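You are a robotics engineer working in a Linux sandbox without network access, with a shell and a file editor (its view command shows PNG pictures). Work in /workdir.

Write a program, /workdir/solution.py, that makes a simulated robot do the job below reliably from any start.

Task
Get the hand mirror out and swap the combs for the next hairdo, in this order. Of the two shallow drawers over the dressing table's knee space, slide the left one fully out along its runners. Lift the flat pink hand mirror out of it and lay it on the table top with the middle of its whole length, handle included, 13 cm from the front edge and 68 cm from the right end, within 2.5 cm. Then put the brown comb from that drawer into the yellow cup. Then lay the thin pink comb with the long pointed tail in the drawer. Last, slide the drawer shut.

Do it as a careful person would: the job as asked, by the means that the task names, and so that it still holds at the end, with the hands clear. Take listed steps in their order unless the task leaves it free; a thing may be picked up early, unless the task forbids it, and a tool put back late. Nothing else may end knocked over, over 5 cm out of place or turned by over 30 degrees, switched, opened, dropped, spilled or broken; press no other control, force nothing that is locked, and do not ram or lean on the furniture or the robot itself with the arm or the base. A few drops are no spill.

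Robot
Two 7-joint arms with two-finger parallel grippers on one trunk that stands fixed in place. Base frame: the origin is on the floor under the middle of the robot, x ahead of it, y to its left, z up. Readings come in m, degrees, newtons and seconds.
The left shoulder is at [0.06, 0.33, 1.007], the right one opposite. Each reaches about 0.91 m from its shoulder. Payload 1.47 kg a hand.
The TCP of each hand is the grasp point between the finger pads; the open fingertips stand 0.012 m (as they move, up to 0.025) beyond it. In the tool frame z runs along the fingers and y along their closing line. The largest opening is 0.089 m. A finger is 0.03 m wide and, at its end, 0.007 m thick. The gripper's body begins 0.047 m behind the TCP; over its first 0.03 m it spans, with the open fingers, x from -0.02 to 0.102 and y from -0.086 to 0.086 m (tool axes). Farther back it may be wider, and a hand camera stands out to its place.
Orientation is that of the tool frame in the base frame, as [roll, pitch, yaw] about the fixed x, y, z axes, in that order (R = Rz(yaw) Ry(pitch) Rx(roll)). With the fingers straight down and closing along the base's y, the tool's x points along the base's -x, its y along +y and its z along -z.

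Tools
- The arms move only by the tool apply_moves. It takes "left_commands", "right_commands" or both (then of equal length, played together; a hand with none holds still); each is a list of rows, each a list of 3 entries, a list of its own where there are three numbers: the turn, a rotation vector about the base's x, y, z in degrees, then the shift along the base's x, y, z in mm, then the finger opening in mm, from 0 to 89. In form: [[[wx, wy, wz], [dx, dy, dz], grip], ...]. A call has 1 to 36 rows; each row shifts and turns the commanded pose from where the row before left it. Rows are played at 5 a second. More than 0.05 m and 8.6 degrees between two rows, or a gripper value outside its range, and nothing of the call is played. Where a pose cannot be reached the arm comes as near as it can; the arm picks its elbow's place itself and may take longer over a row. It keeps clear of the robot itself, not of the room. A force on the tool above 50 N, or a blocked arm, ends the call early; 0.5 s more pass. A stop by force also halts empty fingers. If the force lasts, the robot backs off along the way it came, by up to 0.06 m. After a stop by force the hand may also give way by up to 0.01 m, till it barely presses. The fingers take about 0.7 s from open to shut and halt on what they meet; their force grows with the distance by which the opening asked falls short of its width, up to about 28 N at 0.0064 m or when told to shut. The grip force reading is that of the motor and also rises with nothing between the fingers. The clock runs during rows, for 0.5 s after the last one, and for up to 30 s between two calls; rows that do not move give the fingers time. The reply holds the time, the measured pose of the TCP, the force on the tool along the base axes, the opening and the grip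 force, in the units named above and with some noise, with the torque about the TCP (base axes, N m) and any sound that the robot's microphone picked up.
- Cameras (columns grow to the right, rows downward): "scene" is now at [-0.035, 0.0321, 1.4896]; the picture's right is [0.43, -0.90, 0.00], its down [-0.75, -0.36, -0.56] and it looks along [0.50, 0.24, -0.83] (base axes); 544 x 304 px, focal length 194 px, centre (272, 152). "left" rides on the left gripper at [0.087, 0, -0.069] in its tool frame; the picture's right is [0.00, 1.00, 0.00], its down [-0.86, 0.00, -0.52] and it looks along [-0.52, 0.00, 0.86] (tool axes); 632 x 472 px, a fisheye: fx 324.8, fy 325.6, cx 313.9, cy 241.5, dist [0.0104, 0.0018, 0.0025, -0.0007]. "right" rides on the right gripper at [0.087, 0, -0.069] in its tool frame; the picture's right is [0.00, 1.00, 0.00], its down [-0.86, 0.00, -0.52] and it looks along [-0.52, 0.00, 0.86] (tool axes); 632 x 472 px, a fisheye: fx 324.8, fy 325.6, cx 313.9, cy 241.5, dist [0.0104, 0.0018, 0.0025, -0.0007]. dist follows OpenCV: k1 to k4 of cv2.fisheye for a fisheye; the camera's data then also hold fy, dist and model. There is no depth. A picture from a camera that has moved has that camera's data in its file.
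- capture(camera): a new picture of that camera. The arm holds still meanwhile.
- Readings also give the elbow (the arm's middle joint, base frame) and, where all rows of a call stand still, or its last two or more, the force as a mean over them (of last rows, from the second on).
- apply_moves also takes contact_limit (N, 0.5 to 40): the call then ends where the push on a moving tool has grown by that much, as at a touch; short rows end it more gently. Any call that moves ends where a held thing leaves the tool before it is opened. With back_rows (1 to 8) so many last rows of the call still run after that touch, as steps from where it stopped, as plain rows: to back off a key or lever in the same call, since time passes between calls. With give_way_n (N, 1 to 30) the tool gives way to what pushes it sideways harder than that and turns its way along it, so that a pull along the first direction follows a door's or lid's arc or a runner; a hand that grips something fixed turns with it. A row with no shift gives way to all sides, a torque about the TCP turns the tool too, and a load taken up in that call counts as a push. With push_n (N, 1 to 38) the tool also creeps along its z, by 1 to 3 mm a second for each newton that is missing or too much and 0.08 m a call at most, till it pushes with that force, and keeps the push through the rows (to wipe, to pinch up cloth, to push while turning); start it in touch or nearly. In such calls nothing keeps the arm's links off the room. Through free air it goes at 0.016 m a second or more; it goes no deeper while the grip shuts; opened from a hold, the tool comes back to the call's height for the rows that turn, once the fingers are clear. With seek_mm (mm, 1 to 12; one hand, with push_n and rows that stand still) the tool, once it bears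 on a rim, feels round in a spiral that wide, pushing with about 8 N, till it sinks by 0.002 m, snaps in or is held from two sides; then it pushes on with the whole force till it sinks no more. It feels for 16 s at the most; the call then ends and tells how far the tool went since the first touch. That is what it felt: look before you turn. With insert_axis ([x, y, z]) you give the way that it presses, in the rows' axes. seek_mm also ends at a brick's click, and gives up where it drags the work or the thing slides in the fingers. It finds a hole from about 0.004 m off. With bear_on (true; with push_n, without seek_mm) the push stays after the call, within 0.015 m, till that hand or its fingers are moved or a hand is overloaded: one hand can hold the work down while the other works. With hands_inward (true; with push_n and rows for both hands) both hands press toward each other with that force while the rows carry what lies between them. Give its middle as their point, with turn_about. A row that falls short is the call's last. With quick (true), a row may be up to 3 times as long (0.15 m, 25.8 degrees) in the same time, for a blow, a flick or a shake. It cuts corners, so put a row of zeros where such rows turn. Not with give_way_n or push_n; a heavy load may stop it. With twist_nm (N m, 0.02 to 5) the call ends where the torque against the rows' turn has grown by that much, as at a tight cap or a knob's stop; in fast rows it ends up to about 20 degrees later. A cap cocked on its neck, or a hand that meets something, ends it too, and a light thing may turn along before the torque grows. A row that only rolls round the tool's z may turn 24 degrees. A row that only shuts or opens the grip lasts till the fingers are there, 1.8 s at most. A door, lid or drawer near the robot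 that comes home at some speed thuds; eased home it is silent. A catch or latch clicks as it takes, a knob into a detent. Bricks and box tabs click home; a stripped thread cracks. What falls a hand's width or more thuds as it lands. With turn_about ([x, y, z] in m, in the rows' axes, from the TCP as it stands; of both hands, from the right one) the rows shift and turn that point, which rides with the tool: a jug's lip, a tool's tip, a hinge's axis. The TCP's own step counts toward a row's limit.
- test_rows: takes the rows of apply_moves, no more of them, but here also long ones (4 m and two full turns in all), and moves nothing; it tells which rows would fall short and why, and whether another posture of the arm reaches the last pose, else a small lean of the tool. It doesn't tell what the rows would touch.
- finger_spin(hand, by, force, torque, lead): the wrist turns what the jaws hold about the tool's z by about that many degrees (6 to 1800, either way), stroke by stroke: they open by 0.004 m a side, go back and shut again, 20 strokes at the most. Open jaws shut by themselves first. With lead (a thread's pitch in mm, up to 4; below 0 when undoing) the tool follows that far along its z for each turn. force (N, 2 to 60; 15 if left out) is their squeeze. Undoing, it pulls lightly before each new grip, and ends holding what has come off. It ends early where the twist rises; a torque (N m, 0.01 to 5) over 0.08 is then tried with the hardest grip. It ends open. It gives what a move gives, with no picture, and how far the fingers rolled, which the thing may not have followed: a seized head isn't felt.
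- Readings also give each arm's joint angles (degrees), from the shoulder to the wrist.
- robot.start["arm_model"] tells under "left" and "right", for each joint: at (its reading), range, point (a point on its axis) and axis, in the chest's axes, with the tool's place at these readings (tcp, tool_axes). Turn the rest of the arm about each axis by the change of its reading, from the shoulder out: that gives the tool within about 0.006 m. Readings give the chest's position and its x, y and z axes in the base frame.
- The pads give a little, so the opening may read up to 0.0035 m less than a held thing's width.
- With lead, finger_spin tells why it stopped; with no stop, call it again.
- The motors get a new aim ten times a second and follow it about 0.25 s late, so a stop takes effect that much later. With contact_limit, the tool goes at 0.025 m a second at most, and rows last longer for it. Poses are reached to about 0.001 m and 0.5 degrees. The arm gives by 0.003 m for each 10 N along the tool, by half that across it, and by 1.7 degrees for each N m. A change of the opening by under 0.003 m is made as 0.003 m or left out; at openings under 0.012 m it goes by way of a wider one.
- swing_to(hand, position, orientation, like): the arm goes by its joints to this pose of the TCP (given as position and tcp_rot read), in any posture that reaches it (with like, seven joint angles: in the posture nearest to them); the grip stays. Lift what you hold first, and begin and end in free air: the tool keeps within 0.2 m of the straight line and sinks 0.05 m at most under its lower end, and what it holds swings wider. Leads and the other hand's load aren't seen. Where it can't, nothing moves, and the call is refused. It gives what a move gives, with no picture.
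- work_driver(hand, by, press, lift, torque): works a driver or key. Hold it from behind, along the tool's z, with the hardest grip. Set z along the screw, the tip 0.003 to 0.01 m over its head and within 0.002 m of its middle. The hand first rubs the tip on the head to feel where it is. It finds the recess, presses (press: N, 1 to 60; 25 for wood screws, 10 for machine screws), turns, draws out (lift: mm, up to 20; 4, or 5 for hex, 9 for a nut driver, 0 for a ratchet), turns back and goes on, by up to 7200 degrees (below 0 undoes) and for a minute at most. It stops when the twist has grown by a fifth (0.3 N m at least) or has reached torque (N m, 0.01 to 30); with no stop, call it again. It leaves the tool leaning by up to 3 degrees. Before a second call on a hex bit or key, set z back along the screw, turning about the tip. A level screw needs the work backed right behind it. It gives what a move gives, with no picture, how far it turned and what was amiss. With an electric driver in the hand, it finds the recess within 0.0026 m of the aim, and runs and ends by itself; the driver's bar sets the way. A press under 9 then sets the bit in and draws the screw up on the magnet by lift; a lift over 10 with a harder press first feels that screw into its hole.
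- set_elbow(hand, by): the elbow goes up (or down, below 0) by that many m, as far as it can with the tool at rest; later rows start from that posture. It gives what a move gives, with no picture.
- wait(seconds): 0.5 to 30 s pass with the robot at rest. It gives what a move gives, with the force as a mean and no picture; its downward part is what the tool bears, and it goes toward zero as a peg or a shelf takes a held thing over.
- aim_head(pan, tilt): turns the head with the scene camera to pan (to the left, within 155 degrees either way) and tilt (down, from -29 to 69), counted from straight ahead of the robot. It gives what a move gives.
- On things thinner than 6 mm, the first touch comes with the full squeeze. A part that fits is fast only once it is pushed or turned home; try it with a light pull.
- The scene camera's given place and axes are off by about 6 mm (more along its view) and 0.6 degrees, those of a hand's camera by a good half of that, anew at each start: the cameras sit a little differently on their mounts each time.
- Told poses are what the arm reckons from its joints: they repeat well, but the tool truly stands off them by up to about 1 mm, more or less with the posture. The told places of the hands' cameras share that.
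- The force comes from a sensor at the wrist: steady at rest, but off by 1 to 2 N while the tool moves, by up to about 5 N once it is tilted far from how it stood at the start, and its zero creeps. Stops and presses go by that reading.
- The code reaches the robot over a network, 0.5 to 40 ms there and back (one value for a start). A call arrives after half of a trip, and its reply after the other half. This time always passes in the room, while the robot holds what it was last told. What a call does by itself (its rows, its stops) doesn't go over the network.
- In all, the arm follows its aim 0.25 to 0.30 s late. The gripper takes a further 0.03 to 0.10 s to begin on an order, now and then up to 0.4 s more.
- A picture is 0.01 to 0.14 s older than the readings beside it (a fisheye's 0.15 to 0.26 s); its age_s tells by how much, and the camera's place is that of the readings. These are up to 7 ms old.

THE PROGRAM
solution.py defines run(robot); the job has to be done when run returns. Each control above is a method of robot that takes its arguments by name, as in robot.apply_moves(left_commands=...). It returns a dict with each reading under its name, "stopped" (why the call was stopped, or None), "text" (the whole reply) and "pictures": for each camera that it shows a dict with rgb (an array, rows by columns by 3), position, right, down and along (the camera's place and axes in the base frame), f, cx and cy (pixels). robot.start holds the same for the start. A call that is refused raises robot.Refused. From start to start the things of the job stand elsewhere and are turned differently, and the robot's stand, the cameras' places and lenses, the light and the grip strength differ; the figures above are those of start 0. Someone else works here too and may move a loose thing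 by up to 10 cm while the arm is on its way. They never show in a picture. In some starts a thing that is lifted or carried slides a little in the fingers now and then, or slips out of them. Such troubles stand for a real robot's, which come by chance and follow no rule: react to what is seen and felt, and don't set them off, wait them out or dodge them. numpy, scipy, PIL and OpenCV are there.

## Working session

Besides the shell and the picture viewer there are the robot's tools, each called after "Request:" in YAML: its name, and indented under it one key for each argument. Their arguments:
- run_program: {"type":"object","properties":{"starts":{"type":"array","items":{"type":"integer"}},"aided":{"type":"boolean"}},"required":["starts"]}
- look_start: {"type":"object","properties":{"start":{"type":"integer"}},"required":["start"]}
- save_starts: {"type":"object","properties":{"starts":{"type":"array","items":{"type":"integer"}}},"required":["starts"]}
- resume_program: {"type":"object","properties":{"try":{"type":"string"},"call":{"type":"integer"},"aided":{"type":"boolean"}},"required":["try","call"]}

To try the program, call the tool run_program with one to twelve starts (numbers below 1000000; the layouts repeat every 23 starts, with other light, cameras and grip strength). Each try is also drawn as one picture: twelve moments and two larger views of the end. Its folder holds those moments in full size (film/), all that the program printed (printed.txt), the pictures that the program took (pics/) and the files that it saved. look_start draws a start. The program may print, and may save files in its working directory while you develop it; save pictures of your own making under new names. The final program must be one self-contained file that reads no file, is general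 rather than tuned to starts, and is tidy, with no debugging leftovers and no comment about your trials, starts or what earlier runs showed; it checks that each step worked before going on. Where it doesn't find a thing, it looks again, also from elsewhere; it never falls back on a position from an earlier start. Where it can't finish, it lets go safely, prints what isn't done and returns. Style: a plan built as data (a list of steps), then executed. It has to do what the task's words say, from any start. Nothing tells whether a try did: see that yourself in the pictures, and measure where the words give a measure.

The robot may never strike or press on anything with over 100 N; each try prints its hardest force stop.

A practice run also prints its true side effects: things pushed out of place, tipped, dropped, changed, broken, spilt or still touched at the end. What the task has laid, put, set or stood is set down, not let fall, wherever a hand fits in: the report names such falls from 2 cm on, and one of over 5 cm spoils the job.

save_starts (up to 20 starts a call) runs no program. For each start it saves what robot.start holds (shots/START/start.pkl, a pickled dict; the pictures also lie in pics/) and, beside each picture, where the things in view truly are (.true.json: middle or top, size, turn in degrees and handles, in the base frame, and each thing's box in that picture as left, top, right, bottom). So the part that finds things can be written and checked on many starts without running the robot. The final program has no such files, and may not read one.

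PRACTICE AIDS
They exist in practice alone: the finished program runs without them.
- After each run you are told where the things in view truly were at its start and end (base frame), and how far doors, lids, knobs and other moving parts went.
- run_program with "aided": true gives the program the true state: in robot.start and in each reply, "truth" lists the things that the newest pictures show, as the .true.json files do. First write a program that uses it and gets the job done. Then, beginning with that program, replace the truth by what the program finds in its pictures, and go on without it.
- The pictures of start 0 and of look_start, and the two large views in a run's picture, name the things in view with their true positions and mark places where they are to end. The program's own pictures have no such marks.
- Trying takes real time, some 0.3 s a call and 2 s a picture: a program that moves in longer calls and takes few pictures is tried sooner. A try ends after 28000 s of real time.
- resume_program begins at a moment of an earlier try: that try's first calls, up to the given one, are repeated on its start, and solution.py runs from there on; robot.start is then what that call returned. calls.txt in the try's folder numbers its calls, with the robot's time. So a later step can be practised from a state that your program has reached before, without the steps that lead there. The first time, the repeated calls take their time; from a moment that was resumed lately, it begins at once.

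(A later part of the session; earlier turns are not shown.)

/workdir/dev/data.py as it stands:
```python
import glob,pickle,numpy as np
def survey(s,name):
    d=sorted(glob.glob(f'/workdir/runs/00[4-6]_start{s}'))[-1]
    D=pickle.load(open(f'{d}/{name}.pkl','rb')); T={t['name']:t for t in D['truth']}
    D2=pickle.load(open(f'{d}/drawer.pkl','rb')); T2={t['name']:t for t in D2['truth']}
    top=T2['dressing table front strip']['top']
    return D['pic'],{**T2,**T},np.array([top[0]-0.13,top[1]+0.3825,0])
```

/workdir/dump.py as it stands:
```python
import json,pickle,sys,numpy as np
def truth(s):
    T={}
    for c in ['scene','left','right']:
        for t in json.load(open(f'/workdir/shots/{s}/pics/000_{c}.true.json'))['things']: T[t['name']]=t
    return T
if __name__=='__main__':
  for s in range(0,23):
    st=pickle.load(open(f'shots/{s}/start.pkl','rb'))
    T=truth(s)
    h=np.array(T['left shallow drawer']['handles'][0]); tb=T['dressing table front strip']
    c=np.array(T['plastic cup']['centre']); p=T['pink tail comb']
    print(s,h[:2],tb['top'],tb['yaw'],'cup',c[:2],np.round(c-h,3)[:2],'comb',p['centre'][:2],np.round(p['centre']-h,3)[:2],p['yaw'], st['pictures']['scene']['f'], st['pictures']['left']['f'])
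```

```bash
cd /workdir && cat src/2_see.py; cat dev/hooks.py; cat dev/t2.py; cat ed.py L G H
```

```text
# ---------------------------------------------------------------- seeing

def ramp(value, zero, one):
    return np.clip((value - zero) / (one - zero), 0.0, 1.0)


def pixel_values(image, pixels):
    flat = np.clip(pixels.reshape(-1, 2), -9, 9999).astype(np.float32)
    padded = np.pad(flat, ((0, -len(flat) % 512), (0, 0))).reshape(-1, 512, 2)
    values = cv2.remap(image, padded, None, cv2.INTER_LINEAR).reshape(-1, *image.shape[2:])
    return values[:len(flat)].reshape(pixels.shape[:-1] + image.shape[2:])


class View:
    """A hand camera's picture, with colours taken relative to the white furniture."""

    def __init__(self, picture, table, hand, opening, mount_error=(0.0, 0.0, 0.0)):
        from_base = table.inverse()
        self.hand, self.opening = from_base @ hand, opening
        self.eye = from_base(picture["position"]) + self.hand.axes @ mount_error
        self.axes = np.array([picture[key] for key in ("right", "down", "along")]) @ table.axes
        self.focal = np.array([picture["f"], picture["fy"]])
        self.centre = np.array([picture["cx"], picture["cy"]])
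        self.distortion = np.array([*picture["dist"][::-1], 1.0])
        rgb = cv2.GaussianBlur(np.asarray(picture["rgb"], np.float32), (0, 0), 0.7)
        red, green, blue = np.moveaxis(np.log(rgb + 8.0), -1, 0)
        pale = (green > np.quantile(green, 0.4)) & (rgb.max(-1) < 250)
        self.light = green
        self.red, self.blue = (c - green - np.median((c - green)[pale]) for c in (red, blue))
        self.yellow = ramp(-self.blue, 0.35, 0.65) * ramp(self.red + 0.45 * self.blue, 0.1, 0.0)
        rows, columns = np.indices(green.shape)
        in_lens = np.hypot(columns - self.centre[0], rows - self.centre[1]) < 1.06 * self.focal[0]
        self.clear = in_lens.astype(np.float32)
        housing = [(HOUSING[0], (y, y + 0.01), HOUSING[2]) for y in np.arange(*HOUSING[1], 0.01)]
        for box in finger_boxes(opening) + housing:
            self.hide(self.hand(box_points(box, 0.01)))

    def hide(self, points):
        """Marks the part of the picture that these points span as not showing the room."""
        hull = cv2.convexHull(np.round(self.project(points)).astype(np.int32))
        cv2.fillConvexPoly(self.clear, hull, 0)
        cv2.polylines(self.clear, [hull], True, 0, 6)

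    def project(self, points):
        local = (points - self.eye) @ self.axes.T
        across = np.maximum(np.hypot(local[..., 0], local[..., 1]), 1e-9)
        angle = np.minimum(np.arctan2(across, local[..., 2]), 1.5)
        bent = angle * np.polyval(self.distortion, angle ** 2)
        return local[..., :2] * (bent / across)[..., None] * self.focal + self.centre

    def at(self, image, points):
        return pixel_values(image, self.project(points))

    def sees_under_top(self, points):
        """False for points in the drawer that the table top hides."""
        slope = (self.eye[0] - points[..., 0]) / (self.eye[2] - points[..., 2])
        passing_x = points[..., 0] + slope * (np.where(slope < 0, TOP_UNDERSIDE_Z, TOP_Z) - points[..., 2])
        return (points[..., 2] > TOP_UNDERSIDE_Z) | (passing_x < 0)


def mount_error(view):
    """How far the camera sits from its told place (tool axes), judged by where the fingertips show."""
    pad, tip = view.opening / 2, fingertip_depth(view.opening)
    edges = np.array([((0.015, pad + 0.007, tip - 0.009), (0.015, pad + 0.007, tip - 0.001)),
                      ((0.015, pad + 0.006, tip), (0.015, pad + 0.003, tip)),
                      ((0.012, pad, tip - 0.0005), (-0.012, pad, tip - 0.0005)),
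                      ((-0.0145, pad, tip - 0.003), (-0.0145, pad, tip - 0.025))])
    edges = np.vstack([edges, edges[:, ::-1] * [1, -1, 1]])
    points = np.linspace(edges[:, 0], edges[:, 1], 8, axis=1)
    light = cv2.GaussianBlur(view.light, (0, 0), 1.0)

    def contrast(errors):
        pixels = view.project(view.hand(points - errors[..., None, None, :]))
        along = np.gradient(pixels, axis=-2)
        outward = along[..., ::-1] * [-1, 1] / np.linalg.norm(along, axis=-1, keepdims=True)
        step = pixel_values(light, pixels + 2 * outward) - pixel_values(light, pixels - 2 * outward)
        return np.tanh(step).mean((-1, -2))

    errors = lattice(*[np.arange(-0.012, 0.0121, 0.001)] * 3).reshape(-1, 3)
    error, best = climb(contrast, errors[contrast(errors).argmax()], [0.0005] * 3, 2)
    note("  mount", error, best)  #dbg
    return error if best > 0.2 else np.zeros(3)


# Lines of the shut dressing table: their two ends, and whether they are an edge or a gap.
TABLE_LINES = [
    ((0.003, -0.163, 0.645), (0.003, -0.163, 0.725), "gap"),
    ((0.003, -0.489, 0.645), (0.003, -0.489, 0.725), "gap"),
    ((0.002, 0.150, 0.731), (0.002, -0.480, 0.731), "gap"),
    ((0.003, 0.164, 0.450), (0.003, 0.164, 0.720), "edge"),
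    ((0.003, 0.140, 0.637), (0.003, -0.150, 0.637), "edge"),
    ((0.003, -0.170, 0.637), (0.003, -0.470, 0.637), "edge"),
    ((0.003, -0.929, 0.450), (0.003, -0.929, 0.720), "edge"),
    ((0.020, RIGHT_END_Y + 0.004, TOP_Z), (0.220, RIGHT_END_Y + 0.004, TOP_Z), "edge"),
    ((BAR_X, 0.050, BAR_Z), (BAR_X, -0.050, BAR_Z), "bar"),
    ((BAR_X, -0.275, BAR_Z), (BAR_X, -0.375, BAR_Z), "bar"),
]


def table_evidence(view, blur, yaw, shifts):
    """How well the table's lines show in the view, for each of several placements."""
    light = cv2.GaussianBlur(view.light, (0, 0), blur)
    total, seen = 0.0, 0.0
    for start, end, kind in TABLE_LINES:
        points = np.linspace(start, end, 8) @ turn_z(yaw).T + shifts[:, None]
        pixels = view.project(points)
        along = np.gradient(pixels, axis=1)
        across = along[..., ::-1] * [1, -1] / np.linalg.norm(along, axis=-1, keepdims=True).clip(1e-6)
        reach = 2.0 * blur
        if kind == "bar":
            reach += view.focal[0] * BAR_WIDTH / 2 / np.linalg.norm(points - view.eye, axis=-1)[..., None]
        before, on, after = (pixel_values(light, pixels + k * reach * across) for k in (-1, 0, 1))
        contrast = {"edge": np.abs(before - after) - np.abs(before + after - 2 * on),
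                    "gap": 3.0 * (np.minimum(before, after) - on),
                    "bar": np.minimum(np.abs(before - on), np.abs(after - on))}[kind].clip(0)
        clear = pixel_values(view.clear, pixels + reach * across) * pixel_values(view.clear, pixels - reach * across)
        total = total + (clear * contrast / (contrast + 0.12)).mean(1)
        seen = seen + clear.mean(1)
    return total / np.maximum(seen, 4.0)


def fit_table(views, x_range, y_range, yaw_range):
    """The table's placement in the views' frame, and the share of its lines that show."""
    middle = np.array([np.mean(x_range), np.mean(y_range), np.mean(yaw_range)])
    span = np.array([np.ptp(x_range), np.ptp(y_range), np.ptp(yaw_range)]) / 2
    for blur, step, turn in ((3.0, 0.008, 2.0), (1.5, 0.003, 0.5), (1.0, 0.001, 0.15)):
        xs, ys, yaws = (m + s * np.arange(-(r // s), r // s + 1) for m, r, s in zip(middle, span, (step, step, turn)))
        shifts = lattice(xs, ys, [0.0]).reshape(-1, 3)
        scores = np.array([np.mean([table_evidence(v, blur, yaw, shifts) for v in views], 0) for yaw in yaws])
        which_yaw, which_shift = np.unravel_index(scores.argmax(), scores.shape)
        middle = np.array([*shifts[which_shift, :2], yaws[which_yaw]])
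        span = np.minimum(span, [3 * step, 3 * step, 2 * turn])
    return Frame.level(middle[0], middle[1], 0.0, middle[2]), scores.max()


def mirror_cover(a, b):
    """Share of the colour at a place along (a) and across (b) a thing; NaN: anything."""
    from_head = np.hypot(a - 0.06, b)
    half_width = np.interp(a, [-0.1175, -0.112, -0.1, -0.02, 0.004], [0, 0.009, 0.013, 0.0095, 0.013], 0, 0)
    return np.where(from_head < 0.052, np.nan, (from_head < 0.0575) | (np.abs(b) < half_width))


def comb_cover(a, b):
    return ((np.abs(a) < 0.0875) & (np.abs(b) < 0.02)) * np.where(b > 0.003, 1.0, 0.7)


def tail_comb_cover(a, b):
    half_width = np.interp(a, [-0.11, 0.005, 0.11], [0.001, 0.0045, 0.005], 0, 0)
    spine = np.abs(b - np.interp(a, [-0.11, 0.005], [-0.011, -0.009])) < half_width
    teeth = (a > 0.005) & (a < 0.11) & (np.abs(b) < 0.014)
    return np.maximum(spine, 0.55 * teeth)


def pale_pink(view):
    return ramp(view.red, 0.03, 0.27) * ramp(view.blue, -0.02, 0.06) * ramp(view.red, 0.9, 0.6)


def deep_pink(view):
    return ramp(view.red, 0.1, 0.9) * ramp(view.blue - 0.25 * view.red, -0.05, 0.05)


def brown(view):
    warmth = view.red - view.blue
    warm = ramp(warmth, -0.05, 0.28) * ramp(warmth, 0.75, 0.5) * ramp(view.blue, 0.12, 0.03)
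    return 0.55 * warm + 0.55 * (5.0 - view.light)


@dataclass(frozen=True)
class Pinch:
    """A way to take a flat thing by its edges, in the thing's own axes.

    A thin thing needs some lean: the pads hold it better by a corner than along their rim.
    """
    along: float
    across: float
    width: float
    heading: float
    lean: float
    cost: float


class FlatThing:
    """A flat thing: how it looks, where to pinch it, and where to press to slide it.

    A heavy one swivels in the fingers; sags are angles that it may come to, the greatest last.
    """

    def __init__(self, name, thickness, lift, cover, colour, pinches, press_points, sags=()):
        self.name, self.thickness, self.lift, self.colour = name, thickness, lift, colour
        self.pinches, self.press_points, self.sags = pinches, press_points, sags
        grid = lattice(np.arange(-0.1305, 0.131, 0.0015), np.arange(-0.0705, 0.071, 0.0015), [0.0])[:, :, 0]
        share = cover(grid[..., 0], grid[..., 1])
        body = share != 0
        near = cv2.dilate(body.astype(np.uint8), np.ones((11, 11), np.uint8)) > 0
        used = near & ~np.isnan(share)
        self.samples, self.shares = grid[used], share[used]
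        rim = body & (cv2.erode(body.astype(np.uint8), np.ones((3, 3), np.uint8)) == 0)
        self.outline = grid[rim][::7]

    def match(self, view, colour, clear, frame):
        """How well the thing, placed at frame, explains the colours: (likeness, contrast)."""
        points = frame(self.samples)
        pixels = view.project(points)
        weight = pixel_values(clear, pixels) * view.sees_under_top(points)
        visible = weight @ self.shares / self.shares.sum()
        if visible < 0.15:
            return 0.0, 0.0
        (spread, shared), (_, seen_spread) = np.cov(self.shares, pixel_values(colour, pixels), aweights=weight)
        likeness = shared / np.sqrt(spread * (seen_spread + 0.01) + 1e-9)
        return likeness * min(1.0, visible / 0.5) ** 0.2, shared / (spread + 1e-9)


MIRROR = FlatThing(
    "hand mirror", 0.012, 0.14, mirror_cover, pale_pink,
    [Pinch(-0.021, 0.0, 0.022, 0, 0, 0.0)],
    [(-0.015, 0.0)], (-8, -16, -24, -32))
COMB = FlatThing(
    "brown comb", 0.004, 0.06, comb_cover, brown,
    [Pinch(a, 0.0, 0.040, heading, lean, cost)
     for a, heading in ((0.05, 0), (-0.05, 180)) for lean, cost in ((-8, 0.0), (8, 0.3))],
    [(a, b) for b in (0.0, -0.009, 0.009) for a in (0.0, -0.03, 0.03, -0.06, 0.06)])
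TAIL_COMB = FlatThing(
    "tail comb", 0.004, 0.04, tail_comb_cover, deep_pink,
    [Pinch(a, b, width, heading, lean, 10 * abs(a - 0.045) + abs(lean) / 40)
     for a, b, width in [(0.025, 0, 0.028), (0.045, 0, 0.028), (0.065, 0, 0.028), (0.09, 0, 0.028),
                         (-0.018, -0.0095, 0.010), (-0.035, -0.01, 0.008)]
     for heading in (0, 180) for lean in (8, -8, 16, -16, 24, -24)],
    [(0.04, -0.005), (0.08, -0.005), (0.0, -0.009), (-0.035, -0.01)])


def surface_under(thing, place):
    return place.origin[2] - thing.thickness / 2


def find_lying(view, thing, x_range, y_range, surface_z, least_likeness=0.65):
    """The frame of a thing that lies in the given area, or None."""
    cell, half = 0.003, 44
    z = surface_z + thing.thickness / 2
    colour, clear = thing.colour(view), view.clear * (view.yellow < 0.2)
    ground = lattice(*(np.arange(low - half * cell, high + half * cell, cell) for low, high in (x_range, y_range)),
                     [z])[:, :, 0]
    weight = view.at(clear, ground) * view.sees_under_top(ground)
    seen = view.at(colour, ground)
    guesses = []
    for yaw in range(0, 360, 6):
        cells = tuple(np.round(thing.samples @ turn_z(yaw).T / cell)[:, :2].astype(int).clip(-half, half).T + half)

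        def total(image, values):
            stamp = np.zeros((2 * half + 1,) * 2, np.float32)
            np.add.at(stamp, cells, values / len(thing.shares))
            return cv2.matchTemplate(image.astype(np.float32), stamp, cv2.TM_CCORR)

        ones = np.ones_like(thing.shares)
        visible = total(weight, ones).clip(1e-3)
        share, shown = total(weight, thing.shares) / visible, total(weight * seen, ones) / visible
        shared = total(weight * seen, thing.shares) / visible - share * shown
        spread = (total(weight * seen ** 2, ones) / visible - shown ** 2).clip(0)
        score = shared / np.sqrt(spread + 0.01) * np.minimum(1.0, visible / 0.5)
        row, column = np.unravel_index(score.argmax(), score.shape)
        guesses.append((score.max(), [*ground[row + half, column + half, :2], yaw]))
    fits = []
    peaks = [g for i, g in enumerate(guesses) if g[0] >= max(guesses[i - 1][0], guesses[(i + 1) % len(guesses)][0])]
    for (_, guess), flipped in itertools.product(sorted(peaks, reverse=True)[:3], (False, True)):
        def frame_of(place):
            return Frame.level(place[0], place[1], z, place[2], flipped)

        place, likeness = climb(lambda p: thing.match(view, colour, clear, frame_of(p))[0], guess, [0.003, 0.003, 2.4], 3)
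        fits.append((likeness, frame_of(place)))
    likeness, frame = max(fits, key=lambda fit: fit[0])
    contrast = thing.match(view, colour, clear, frame)[1]
    note("  find", thing.name, frame.origin, round(frame.yaw, 1), "likeness %.2f contrast %.2f" % (likeness, contrast))  #dbg
    return frame if likeness > least_likeness and contrast > 0.4 else None


CUP_OUTLINE = np.array([radius * direction(angle) + [0, 0, TOP_Z + height] for angle in range(0, 360, 15)
                        for radius, height in ((CUP_FOOT_RADIUS, 0.0), (CUP_RIM_RADIUS, CUP_HEIGHT))])
CUP_MOUTH = CUP_OUTLINE[1::2] * [0.85, 0.85, 1.0]


def cup_silhouette(view, place, outline=CUP_OUTLINE):
    hull = cv2.convexHull(np.round(16 * view.project(outline + [*place, 0.0])).astype(np.int32))
    return cv2.fillConvexPoly(np.zeros(view.clear.shape, np.uint8), hull, 1, shift=4)


def yellow_share(view, region):
    """How much of what shows of the region is yellow; NaN if too little of it shows."""
    shown = region * view.clear
    return np.average(view.yellow, weights=shown) if shown.sum() > 200 else np.nan


def find_cup(view, near=None):
    """Where the upright yellow cup stands on the table's front strip (or just near a place), or None."""
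    vote = (view.yellow - 0.4) * view.clear
    if near is None:
        places = lattice(np.arange(0.0, 0.32, 0.01), np.arange(-0.6, 0.45, 0.01), [0.0]).reshape(-1, 3)
        near = places[view.at(vote, places[:, None] + CUP_OUTLINE * [0.7, 0.7, 1.0]).sum(1).argmax(), :2]

    def votes(place):
        return vote[cup_silhouette(view, place) > 0].sum()

    guesses = near + lattice(*[np.arange(-0.02, 0.021, 0.01)] * 2).reshape(-1, 2)
    place, _ = climb(votes, max(guesses, key=votes), [0.004, 0.004])
    inside = cup_silhouette(view, place)
    around = cv2.dilate(inside, np.ones((21, 21), np.uint8)) - inside
    note("  cup", place, "%.2f %.2f" % (yellow_share(view, inside), yellow_share(view, around)))  #dbg
    return place if yellow_share(view, inside) > 0.5 and yellow_share(view, around) < 0.12 else None




# ---- dev hooks
import pickle, time as _time
np.set_printoptions(suppress=True, linewidth=250, precision=4)
_S = {"truth": {}, "n": 0, "job": None, "origin": None}
def note(*a):
    with open("log.txt", "a") as f: print(*a, file=f)
_NAMES = {"hand mirror": "hand mirror", "brown comb": "comb", "tail comb": "pink tail comb"}
def note_load(arm):
    f = arm.frame @ arm.load.grip
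    t = _S["truth"].get(_NAMES[arm.load.thing.name])
    if t: note("  load est", f.origin, "sag", arm.load.sag, "true", arm.job.table.inverse()(t["centre"]), t.get("tilt"))
class _Proxy:
    def __init__(s, r): s.r = r; s.start = r.start; s.Refused = r.Refused
    def __getattr__(s, name):
        def f(**k):
            rep = getattr(s.r, name)(**k); _S["n"] += 1; job = _S["job"]; inv = job.table.inverse()
            if name == "capture":
                T = {t["name"]: t for t in rep.get("truth", [])}; _S["truth"] = T
                arm = getattr(job, k["camera"], None)
                pic = dict(rep["pictures"][k["camera"]])
                pickle.dump({"mount": arm and arm.mount_error, "pic": pic, "truth": T, "table": (job.table.origin, job.table.axes), "readings": {a: b for a, b in job.readings.items() if a not in ("pictures", "truth")},
                             "load": arm and arm.load and (arm.load.thing.name, arm.load.seat.origin, arm.load.seat.axes, arm.load.pivot, arm.load.sag)}, open("v%03d.pkl" % _S["n"], "wb"))
                note(_S["n"], "capture", k["camera"], *[f"| {n} {inv(T[n]['centre'])} {T[n].get('yaw')} {T[n].get('tilt')}" for n in ("hand mirror", "comb", "pink tail comb", "plastic cup") if n in T])
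            elif name != "wait":
                h = k.get("hand") or ("left" if "left_commands" in k else "right")
                fr = inv @ Frame(np.array(rep[h + "_position"]), Rotation.from_euler("xyz", rep[h + "_tcp_rot"], degrees=True).as_matrix()); p = fr.hand_pose()
                note(_S["n"], name[:5], h[0], "t%.1f" % rep["time"], p[:3], np.round(p[3:]), "F", rep[h + "_contact_force"], "o", rep[h + "_opening"], rep[h + "_grasp_force"],
                     "q", [round(q) for q in rep[h + "_joint angles"]], "ez %.2f" % rep[h + "_elbow"][2], {a: b for a, b in k.items() if a in ("contact_limit", "give_way_n")} or "", (rep["stopped"] or "")[:140], rep.get("sound") or rep.get("sounds") or "")
            return rep
        return f
_Job, _run = Job, run
class Job(_Job):
    def __init__(s, r): _S["job"] = s; super().__init__(r)
def run(robot):
    t0 = _time.process_time()
    try: _run(_Proxy(robot))
    finally: note("cpu", _time.process_time() - t0)
exec(open('/workdir/dev/offline.py').read())
class R: pass
def setup(s):
    r=R(); r.start=start(s); job=Job(r)
    p,T,e=survey(s,'drawer'); p,T1,e=survey(s,'table'); T={**T1,**T}
    job.table=Frame.level(e[0],e[1],0,0); job.room.drawer_out=.32; job.room.cup=(np.array(T['plastic cup']['centre'])-e)[:2]
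    return job,T,e
def holds_of(job,thing):
    arms=[job.right] if thing is MIRROR else [job.left,job.right] if thing is TAIL_COMB else [job.right,job.left]
    serves={MIRROR:can_lay(MIRROR_SPOTS),TAIL_COMB:can_lay(DRAWER_SPOTS),COMB:lambda a,l:plan_dip(a,l) is not None}[thing]
    return [(a,p) for a in arms for p in thing.pinches if serves(a,Load.pinched(thing,p))]
if __name__=='__main__':
  for s in [int(a) for a in sys.argv[1:]] or range(23):
    job,T,e=setup(s); out=[]; t0=time.time()
    for thing,n in ((MIRROR,'hand mirror'),(COMB,'comb'),(TAIL_COMB,'pink tail comb')):
        v,_,_=sview(s,'table' if thing is TAIL_COMB else 'drawer')
        c=np.array(T[n]['centre'])-e
        place=find_lying(v,thing,(c[0]-.02,c[0]+.02),(c[1]-.02,c[1]+.02),TOP_Z if thing is TAIL_COMB else TRAY_Z); place=Frame(c,place.axes)
        job.room.cup_is_filled=thing is TAIL_COMB; holds=holds_of(job,thing)
        g=cheapest(possible_grasps(holds,thing,place,.011)); txt=f'({len(holds)}) '
        for _ in range(3):
            if g: break
            sl=plan_slide(job,holds,thing,place)
            if sl: txt+=f'slide {sl.arm.side[0]} {sl.pose[3:5]} {sl.shift[:2]} '; place=place.shifted(.92*sl.shift); g=cheapest(possible_grasps(holds,thing,place,.011))
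            else: break
        txt+=f'{g.arm.side[0]} a{g.pinch.along} h{g.pinch.heading} l{g.pinch.lean}' if g else f'NONE {c[:2]} {place.yaw:.0f}'
        if g and thing is not COMB: txt+=' lay %s'%np.round(cheapest(possible_layings(g.arm,Load.pinched(thing,g.pinch),MIRROR_SPOTS if thing is MIRROR else DRAWER_SPOTS))[1][3:5])
        out.append(txt)
    print(s,re.sub(' +',' ',' | '.join(out)),'%.0fs'%(time.time()-t0))
def sub(f,old,new,n=1):
    p='/workdir/src/'+f; s=open(p).read(); assert old in s,(f,old[:60]); open(p,'w').write(s.replace(old,new) if n==0 else s.replace(old,new,n))
def cut(f,a,b,new):
    p='/workdir/src/'+f; s=open(p).read(); i=s.index(a); j=s.index(b,i) if b else len(s); open(p,'w').write(s[:i]+new+s[j:])
H,S,A,P,J='1_head.py','2_see.py','3_arm.py','4_plan.py','5_job.py'
#!/bin/bash
# L [rundir-pattern] [from-regex] : show log
d=$(ls -d /workdir/runs/*${1}* | tail -1); echo $d
sed -n "/${2:-STEP}/,\$p" $d/log.txt | sed -e 's/stopped in row \([0-9]*\) ([a-z]* hand): the force on the tool changed.*/TOUCH\1/' -e "s/{'contact_limit': \([0-9.]*\)}/lim\1/" -e 's/  */ /g' -e 's/\[ /[/g' -e 's/apply //' | cut -c1-${3:-220}
#!/bin/bash
# G pattern : short log (no moves, no captures)
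for p in "$@"; do /workdir/L $p STEP 150 | grep -v -E '^[0-9]+ (r|l|swing|capture) |drawer out|^ cup|^ table' | sed -e 's/Pinch(along=//; s/, across.*heading=/ h/; s/, cost.*//' ; done
#!/bin/bash
# H pattern : grips and how long they held
for s in "$@"; do echo $s; /workdir/L $s "STEP lay the hand" 250 | grep -E '^[0-9]+ [lr] t|action Grasp' | sed -E 's/^([0-9]+) ([lr]) t([0-9.]+) \[[-0-9.]+ [-0-9.]+ ([0-9.]+).* F \[([^]]*)\] o ([0-9.]+) ([0-9.]+).*/\1 \2 \3 \6 \7 \4 \5/; s/.*along=([-0-9.]+).*heading=([0-9]+), lean=([-0-9]+).*/A a\1 h\2 l\3/' | awk '$1=="A"{a=$0;next} {h=($5>12&&$4>0.003); if(h&&!p){t0=$3;s=$1" "$2" o"$4" f"$5" z"$6" Fz"$9} if(!h&&p&&a){print "  ",a,s,"held",$3-t0,($4<0.003?"LOST":"ok"),"z"$6;a=""} p=h; t=$3} END{if(p)print "  ",a,s,"still held",t-t0}'; done
```

```bash
cd /workdir; cat dev/exp_hold.py; cat dev/offline.py; ls runs | tail -40
```

```text
def _run(robot):
    job = Job(robot); find_table(job); feel_for_front(job); job.right.park()
    T = TAIL_COMB
    kinds = {"teeth8": (0.045, 0, 0.028, 8), "root8": (-0.018, -0.0095, 0.010, 8), "teeth24": (0.045, 0, 0.028, 24)}
    for rep in range(4):
        for name, (a, b, w, lean) in kinds.items():
            T.pinches = [Pinch(a, b, w, h, lean, 0) for h in (0, 180)]
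            try:
                arm = take(job, [job.left], T, lambda a, l: True)
                t0 = job.readings["time"]
                o, f = arm.opening, arm.reading("grasp_force"); p = arm.pose; rel = []
                for i in range(4):
                    rel.append(np.round(1000 * arm.in_base.inverse()(_S["truth"]["pink tail comb"]["centre"])))
                    st = arm.play([p + [-0.02, 0, 0.01, 8, 0, 0], p + [0, 0, 0.005, -8, 0, 0], p], 0.002, 1.5)
                    if arm.opening < 0.002: break
                    arm.look()
                print(name, "o", o, "f", f, "LOST" if arm.opening < 0.002 else "held", round(job.readings["time"] - t0), *rel)
                if arm.opening > 0.002:
                    arm.play([moved(p, z=-0.05)], 0.003, contact_limit=4)
            except Setback as e:
                print(name, "setback", str(e)[:70], round(job.left.pose[2], 4))
            arm = job.left; arm.load = None; arm.set_fingers(arm.opening + 0.016); arm.play([moved(arm.pose, z=0.05)], 0.015)
import sys,glob,time,pickle; sys.path[:0]=['/workdir/dev','/workdir']
for f in sorted(glob.glob('/workdir/src/*.py')): exec(compile(open(f).read(),f,'exec'))
def note(*a):
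    if VERBOSE: print(*a)
VERBOSE=False
from data import survey
from dump import truth
from cam import save, loadpic
np.set_printoptions(suppress=True,linewidth=200,precision=3)
BASE=Frame.level(0,0,0,0)
def hand_of(rep,h): return Frame(np.array(rep[h+'_position']),Rotation.from_euler('xyz',rep[h+'_tcp_rot'],degrees=True).as_matrix())
def camframe(p): return Frame(np.array(p['position']),np.array([p['right'],p['down'],p['along']]).T)
def start(s): return pickle.load(open(f'/workdir/shots/{s}/start.pkl','rb'))
def sview(s,name):
    p,T,e=survey(s,name); h='left' if name=='table' else 'right'; st=start(s)
    hand=camframe(p)@(camframe(st['pictures'][h]).inverse()@hand_of(st,h))
    return View(p,Frame.level(e[0],e[1],0,0),hand,0.03 if name=='handle' else 0.089),T,e
import re,os
_ME={}
def runview(d,n):
    d=sorted(glob.glob(f'/workdir/runs/*{d}'))[-1] if not os.path.isdir(d) else d
    D=pickle.load(open(f'{d}/v{n:03d}.pkl','rb')); r=D['readings']; p=D['pic']
    h=min(('left','right'),key=lambda h:np.linalg.norm(np.subtract(r[h+'_position'],p['position'])))
    if 'mount' in D: m=D['mount']
    else:
        s=int(d.split('start')[-1]); st=start(s)
        if (s,h) not in _ME: _ME[s,h]=mount_error(View(st['pictures'][h],BASE,hand_of(st,h),st[h+'_opening']))
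        m=_ME[s,h]
    table=Frame(*D['table']); v=View(p,table,hand_of(r,h),r[h+'_opening'],m); v.rgb=p['rgb']; v.side=h
    v.truth={k:(table.inverse()(t['centre']),t.get('yaw'),t.get('tilt')) for k,t in D['truth'].items() if 'centre' in t}
    L=D['load']; v.load=L and Load({t.name:t for t in (MIRROR,COMB,TAIL_COMB)}[L[0]],0.04,None,Frame(L[1],L[2]),L[3],L[4])
    return v
006_start18
006_start19
006_start21
006_start22
007_start0
008_start19
009_start19
010_start19
011_start18
012_start22
013_start22
014_start22
015_start22
016_start22
017_start22
018_start22
019_start22
020_start0
020_start1
020_start3
020_start4
020_start5
020_start6
020_start7
020_start8
021_start1
022_start1
023_start1
024_start1
024_start6
025_start0
025_start11
025_start13
025_start18
025_start2
025_start3
025_start5
025_start9
026_start18
026_start3
```

```bash
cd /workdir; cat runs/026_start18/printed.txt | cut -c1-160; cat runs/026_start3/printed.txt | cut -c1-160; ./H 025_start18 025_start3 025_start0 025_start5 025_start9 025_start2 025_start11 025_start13
```

```text
teeth8 o 0.0281 f 19.6 LOST 2 [-59.  -0.  17.]
root8 o 0.0092 f 19.9 held 31 [-35.   9.  19.] [-34.   9.  20.] [-35.   8.  20.] [-38.   8.  23.]
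teeth24 o 0.0281 f 20.5 held 30 [-57.   0.   4.] [-57.  -0.   4.] [-57.  -0.   4.] [-58.   0.   4.]
teeth8 o 0.0281 f 19.8 held 30 [-59.  -1.  17.] [-59.  -0.  16.] [-59.   0.  16.] [-60.  -1.  17.]
root8 o 0.0092 f 20.0 held 31 [-35.   8.  20.] [-36.   9.  20.] [-36.   8.  20.] [-35.   9.  20.]
teeth24 o 0.0281 f 20.0 held 31 [-57.   1.   7.] [-57.   1.   7.] [-57.   1.   7.] [-57.   1.   7.]
teeth8 o 0.0281 f 19.7 held 30 [-60.  -0.  17.] [-60.   0.  17.] [-61.   1.  19.] [-60.   0.  19.]
root8 o 0.0092 f 19.7 held 30 [-35.   9.  20.] [-35.   9.  19.] [-35.   9.  20.] [-36.   9.  20.]
teeth24 o 0.0281 f 19.7 held 31 [-56.  -0.   4.] [-56.   1.   5.] [-56.  -1.   5.] [-56.  -0.   4.]
teeth8 o 0.0281 f 19.7 held 30 [-60.  -0.  17.] [-61.   0.  16.] [-61.   0.  16.] [-61.  -0.  16.]
root8 o 0.0092 f 20.1 held 30 [-34.   9.  20.] [-34.   9.  20.] [-34.   9.  20.] [-35.   9.  20.]
teeth24 o 0.0281 f 20.3 held 30 [-56.   0.   5.] [-56.  -0.   5.] [-56.  -0.   5.] [-57.   0.   4.]
teeth8 o 0.0281 f 27.9 LOST 27 [-59.   1.  18.] [-60.   0.  17.] [-59.  -1.  18.] [-60.   1.  17.]
root8 o 0.0099 f 28.3 held 30 [ 3. -8. 26.] [ 3. -9. 27.] [ 3. -9. 26.] [ 4. -9. 26.]
teeth24 o 0.0281 f 27.5 held 30 [-56.  -0.   5.] [-56.   1.   7.] [-57.   0.   7.] [-57.   1.   7.]
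teeth8 o 0.0281 f 27.4 held 30 [-61.   0.  17.] [-60.  -0.  17.] [-61.   0.  17.] [-60.   0.  17.]
root8 o 0.0099 f 27.7 held 30 [ 3. -9. 26.] [ 3. -9. 26.] [ 4. -9. 26.] [ 3. -9. 26.]
teeth24 o 0.0281 f 27.7 held 30 [-56.   1.   5.] [-56.   0.   5.] [-56.  -0.   4.] [-56.   0.   5.]
teeth8 o 0.0281 f 27.9 held 30 [-60.  -0.  17.] [-59.  -1.  18.] [-59.  -0.  18.] [-60.   0.  19.]
root8 o 0.0099 f 27.5 held 29 [ 2. -9. 26.] [ 3. -8. 26.] [ 2. -8. 26.] [ 2. -8. 26.]
teeth24 o 0.0281 f 28.5 held 31 [-57.   0.   4.] [-56.  -0.   5.] [-56.   0.   5.] [-57.  -1.   5.]
teeth8 o 0.0281 f 27.8 held 30 [-59.  -0.  18.] [-60.   1.  18.] [-59.  -0.  17.] [-60.   1.  19.]
root8 o 0.0099 f 28.0 held 29 [ 3. -9. 26.] [ 3. -9. 26.] [ 5. -9. 27.] [ 6. -9. 27.]
teeth24 o 0.0281 f 28.0 held 30 [-55.  -1.   5.] [-55.  -1.   5.] [-55.  -1.   5.] [-56.  -0.   6.]
025_start18
   A a-0.021 h0 l0 49 r o0.0211 f19.3 z0.6746 Fz2.5 held 20.9 ok z0.787
   A a-0.05 h180 l8 92 r o0.0403 f19.9 z0.6752 Fz2.2 held 21.1 ok z0.919
   A a0.045 h0 l8 148 l o0.0281 f19.6 z0.7868 Fz2.8 held 4.9 LOST z0.8247
   A a0.045 h0 l8 177 l o0.0281 f19.9 z0.7864 Fz2.4 held 1.7 LOST z0.8253
   A a0.045 h0 l8 203 l o0.0281 f19.9 z0.7866 Fz2.7 held 5.8 LOST z0.811
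025_start3
   A a-0.021 h0 l0 49 r o0.0208 f27.4 z0.6746 Fz2.9 held 20.2 ok z0.7918
   A a0.05 h0 l8 92 r o0.0399 f28.1 z0.6762 Fz1.7 held 9.8 LOST z1.0267
   A a0.05 h0 l-8 142 r o0.0399 f28.3 z0.6762 Fz2.1 held 19.5 ok z0.68
   A a-0.05 h180 l-8 188 r o0.0399 f28.0 z0.6757 Fz2.1 held 21.7 ok z0.896
   A a0.045 h0 l8 225 l o0.0281 f27.9 z0.787 Fz2.9 held 15.7 ok z0.6772
025_start0
   A a-0.021 h0 l0 48 r o0.0215 f27.6 z0.6737 Fz2.7 held 20.6 ok z0.7886
   A a-0.05 h180 l8 89 r o0.04 f28.0 z0.6747 Fz3.2 held 20.5 ok z0.9174
   A a0.065 h0 l-8 134 l o0.028 f27.9 z0.787 Fz2.9 held 13.4 ok z0.7869
   A a0.065 h0 l8 169 l o0.028 f27.9 z0.7869 Fz2.3 still held 15.2
025_start5
   A a-0.021 h0 l0 41 r o0.022 f27.8 z0.6746 Fz2.7 held 21.4 ok z0.7864
   A a0.05 h0 l8 82 r o0.04 f28.0 z0.6762 Fz2.9 held 20.5 ok z0.9191
   A a-0.035 h0 l8 129 l o0.0088 f27.4 z0.787 Fz1.9 still held 15.6
025_start9
   A a-0.021 h0 l0 42 r o0.0208 f25.0 z0.6756 Fz1.5 held 20.6 ok z0.7875
   A a-0.05 h180 l8 86 r o0.04 f24.3 z0.6764 Fz3.0 held 22.3 ok z0.9159
   A a-0.035 h180 l-8 187 l o0.0089 f24.8 z0.7867 Fz2.7 held 13.3 ok z0.7873
   A a-0.035 h180 l-8 222 l o0.0089 f25.0 z0.7868 Fz2.5 held 13.4 ok z0.7871
   A a-0.035 h180 l-8 257 l o0.0089 f25.2 z0.7868 Fz2.5 held 13.4 ok z0.7872
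025_start2
   A a-0.021 h0 l0 43 r o0.0209 f27.4 z0.6752 Fz1.8 held 21 ok z0.7868
   A a-0.05 h180 l-8 94 r o0.0401 f27.3 z0.6763 Fz4.4 held 14.8 ok z0.6773
   A a0.05 h0 l-8 140 r o0.0401 f27.8 z0.6759 Fz3.0 held 24.7 ok z0.8925
   A a0.045 h0 l16 178 l o0.0281 f27.9 z0.7876 Fz3.2 held 15.6 ok z0.6774
025_start11
   A a-0.021 h0 l0 41 r o0.0208 f27.0 z0.6752 Fz1.8 held 21 ok z0.7866
   A a-0.05 h180 l8 84 r o0.04 f27.0 z0.6763 Fz1.9 held 21.1 ok z0.9152
   A a0.045 h180 l8 121 l o0.0281 f26.8 z0.7871 Fz2.7 held 15.6 ok z0.6773
025_start13
   A a-0.021 h0 l0 42 r o0.0213 f27.9 z0.675 Fz2.5 held 21 ok z0.7868
   A a0.05 h0 l8 75 r o0.0401 f28.3 z0.6759 Fz2.5 held 21 ok z0.9173
   A a-0.035 h0 l16 112 l o0.0084 f28.2 z0.7886 Fz2.4 held 15.4 ok z0.6789
```

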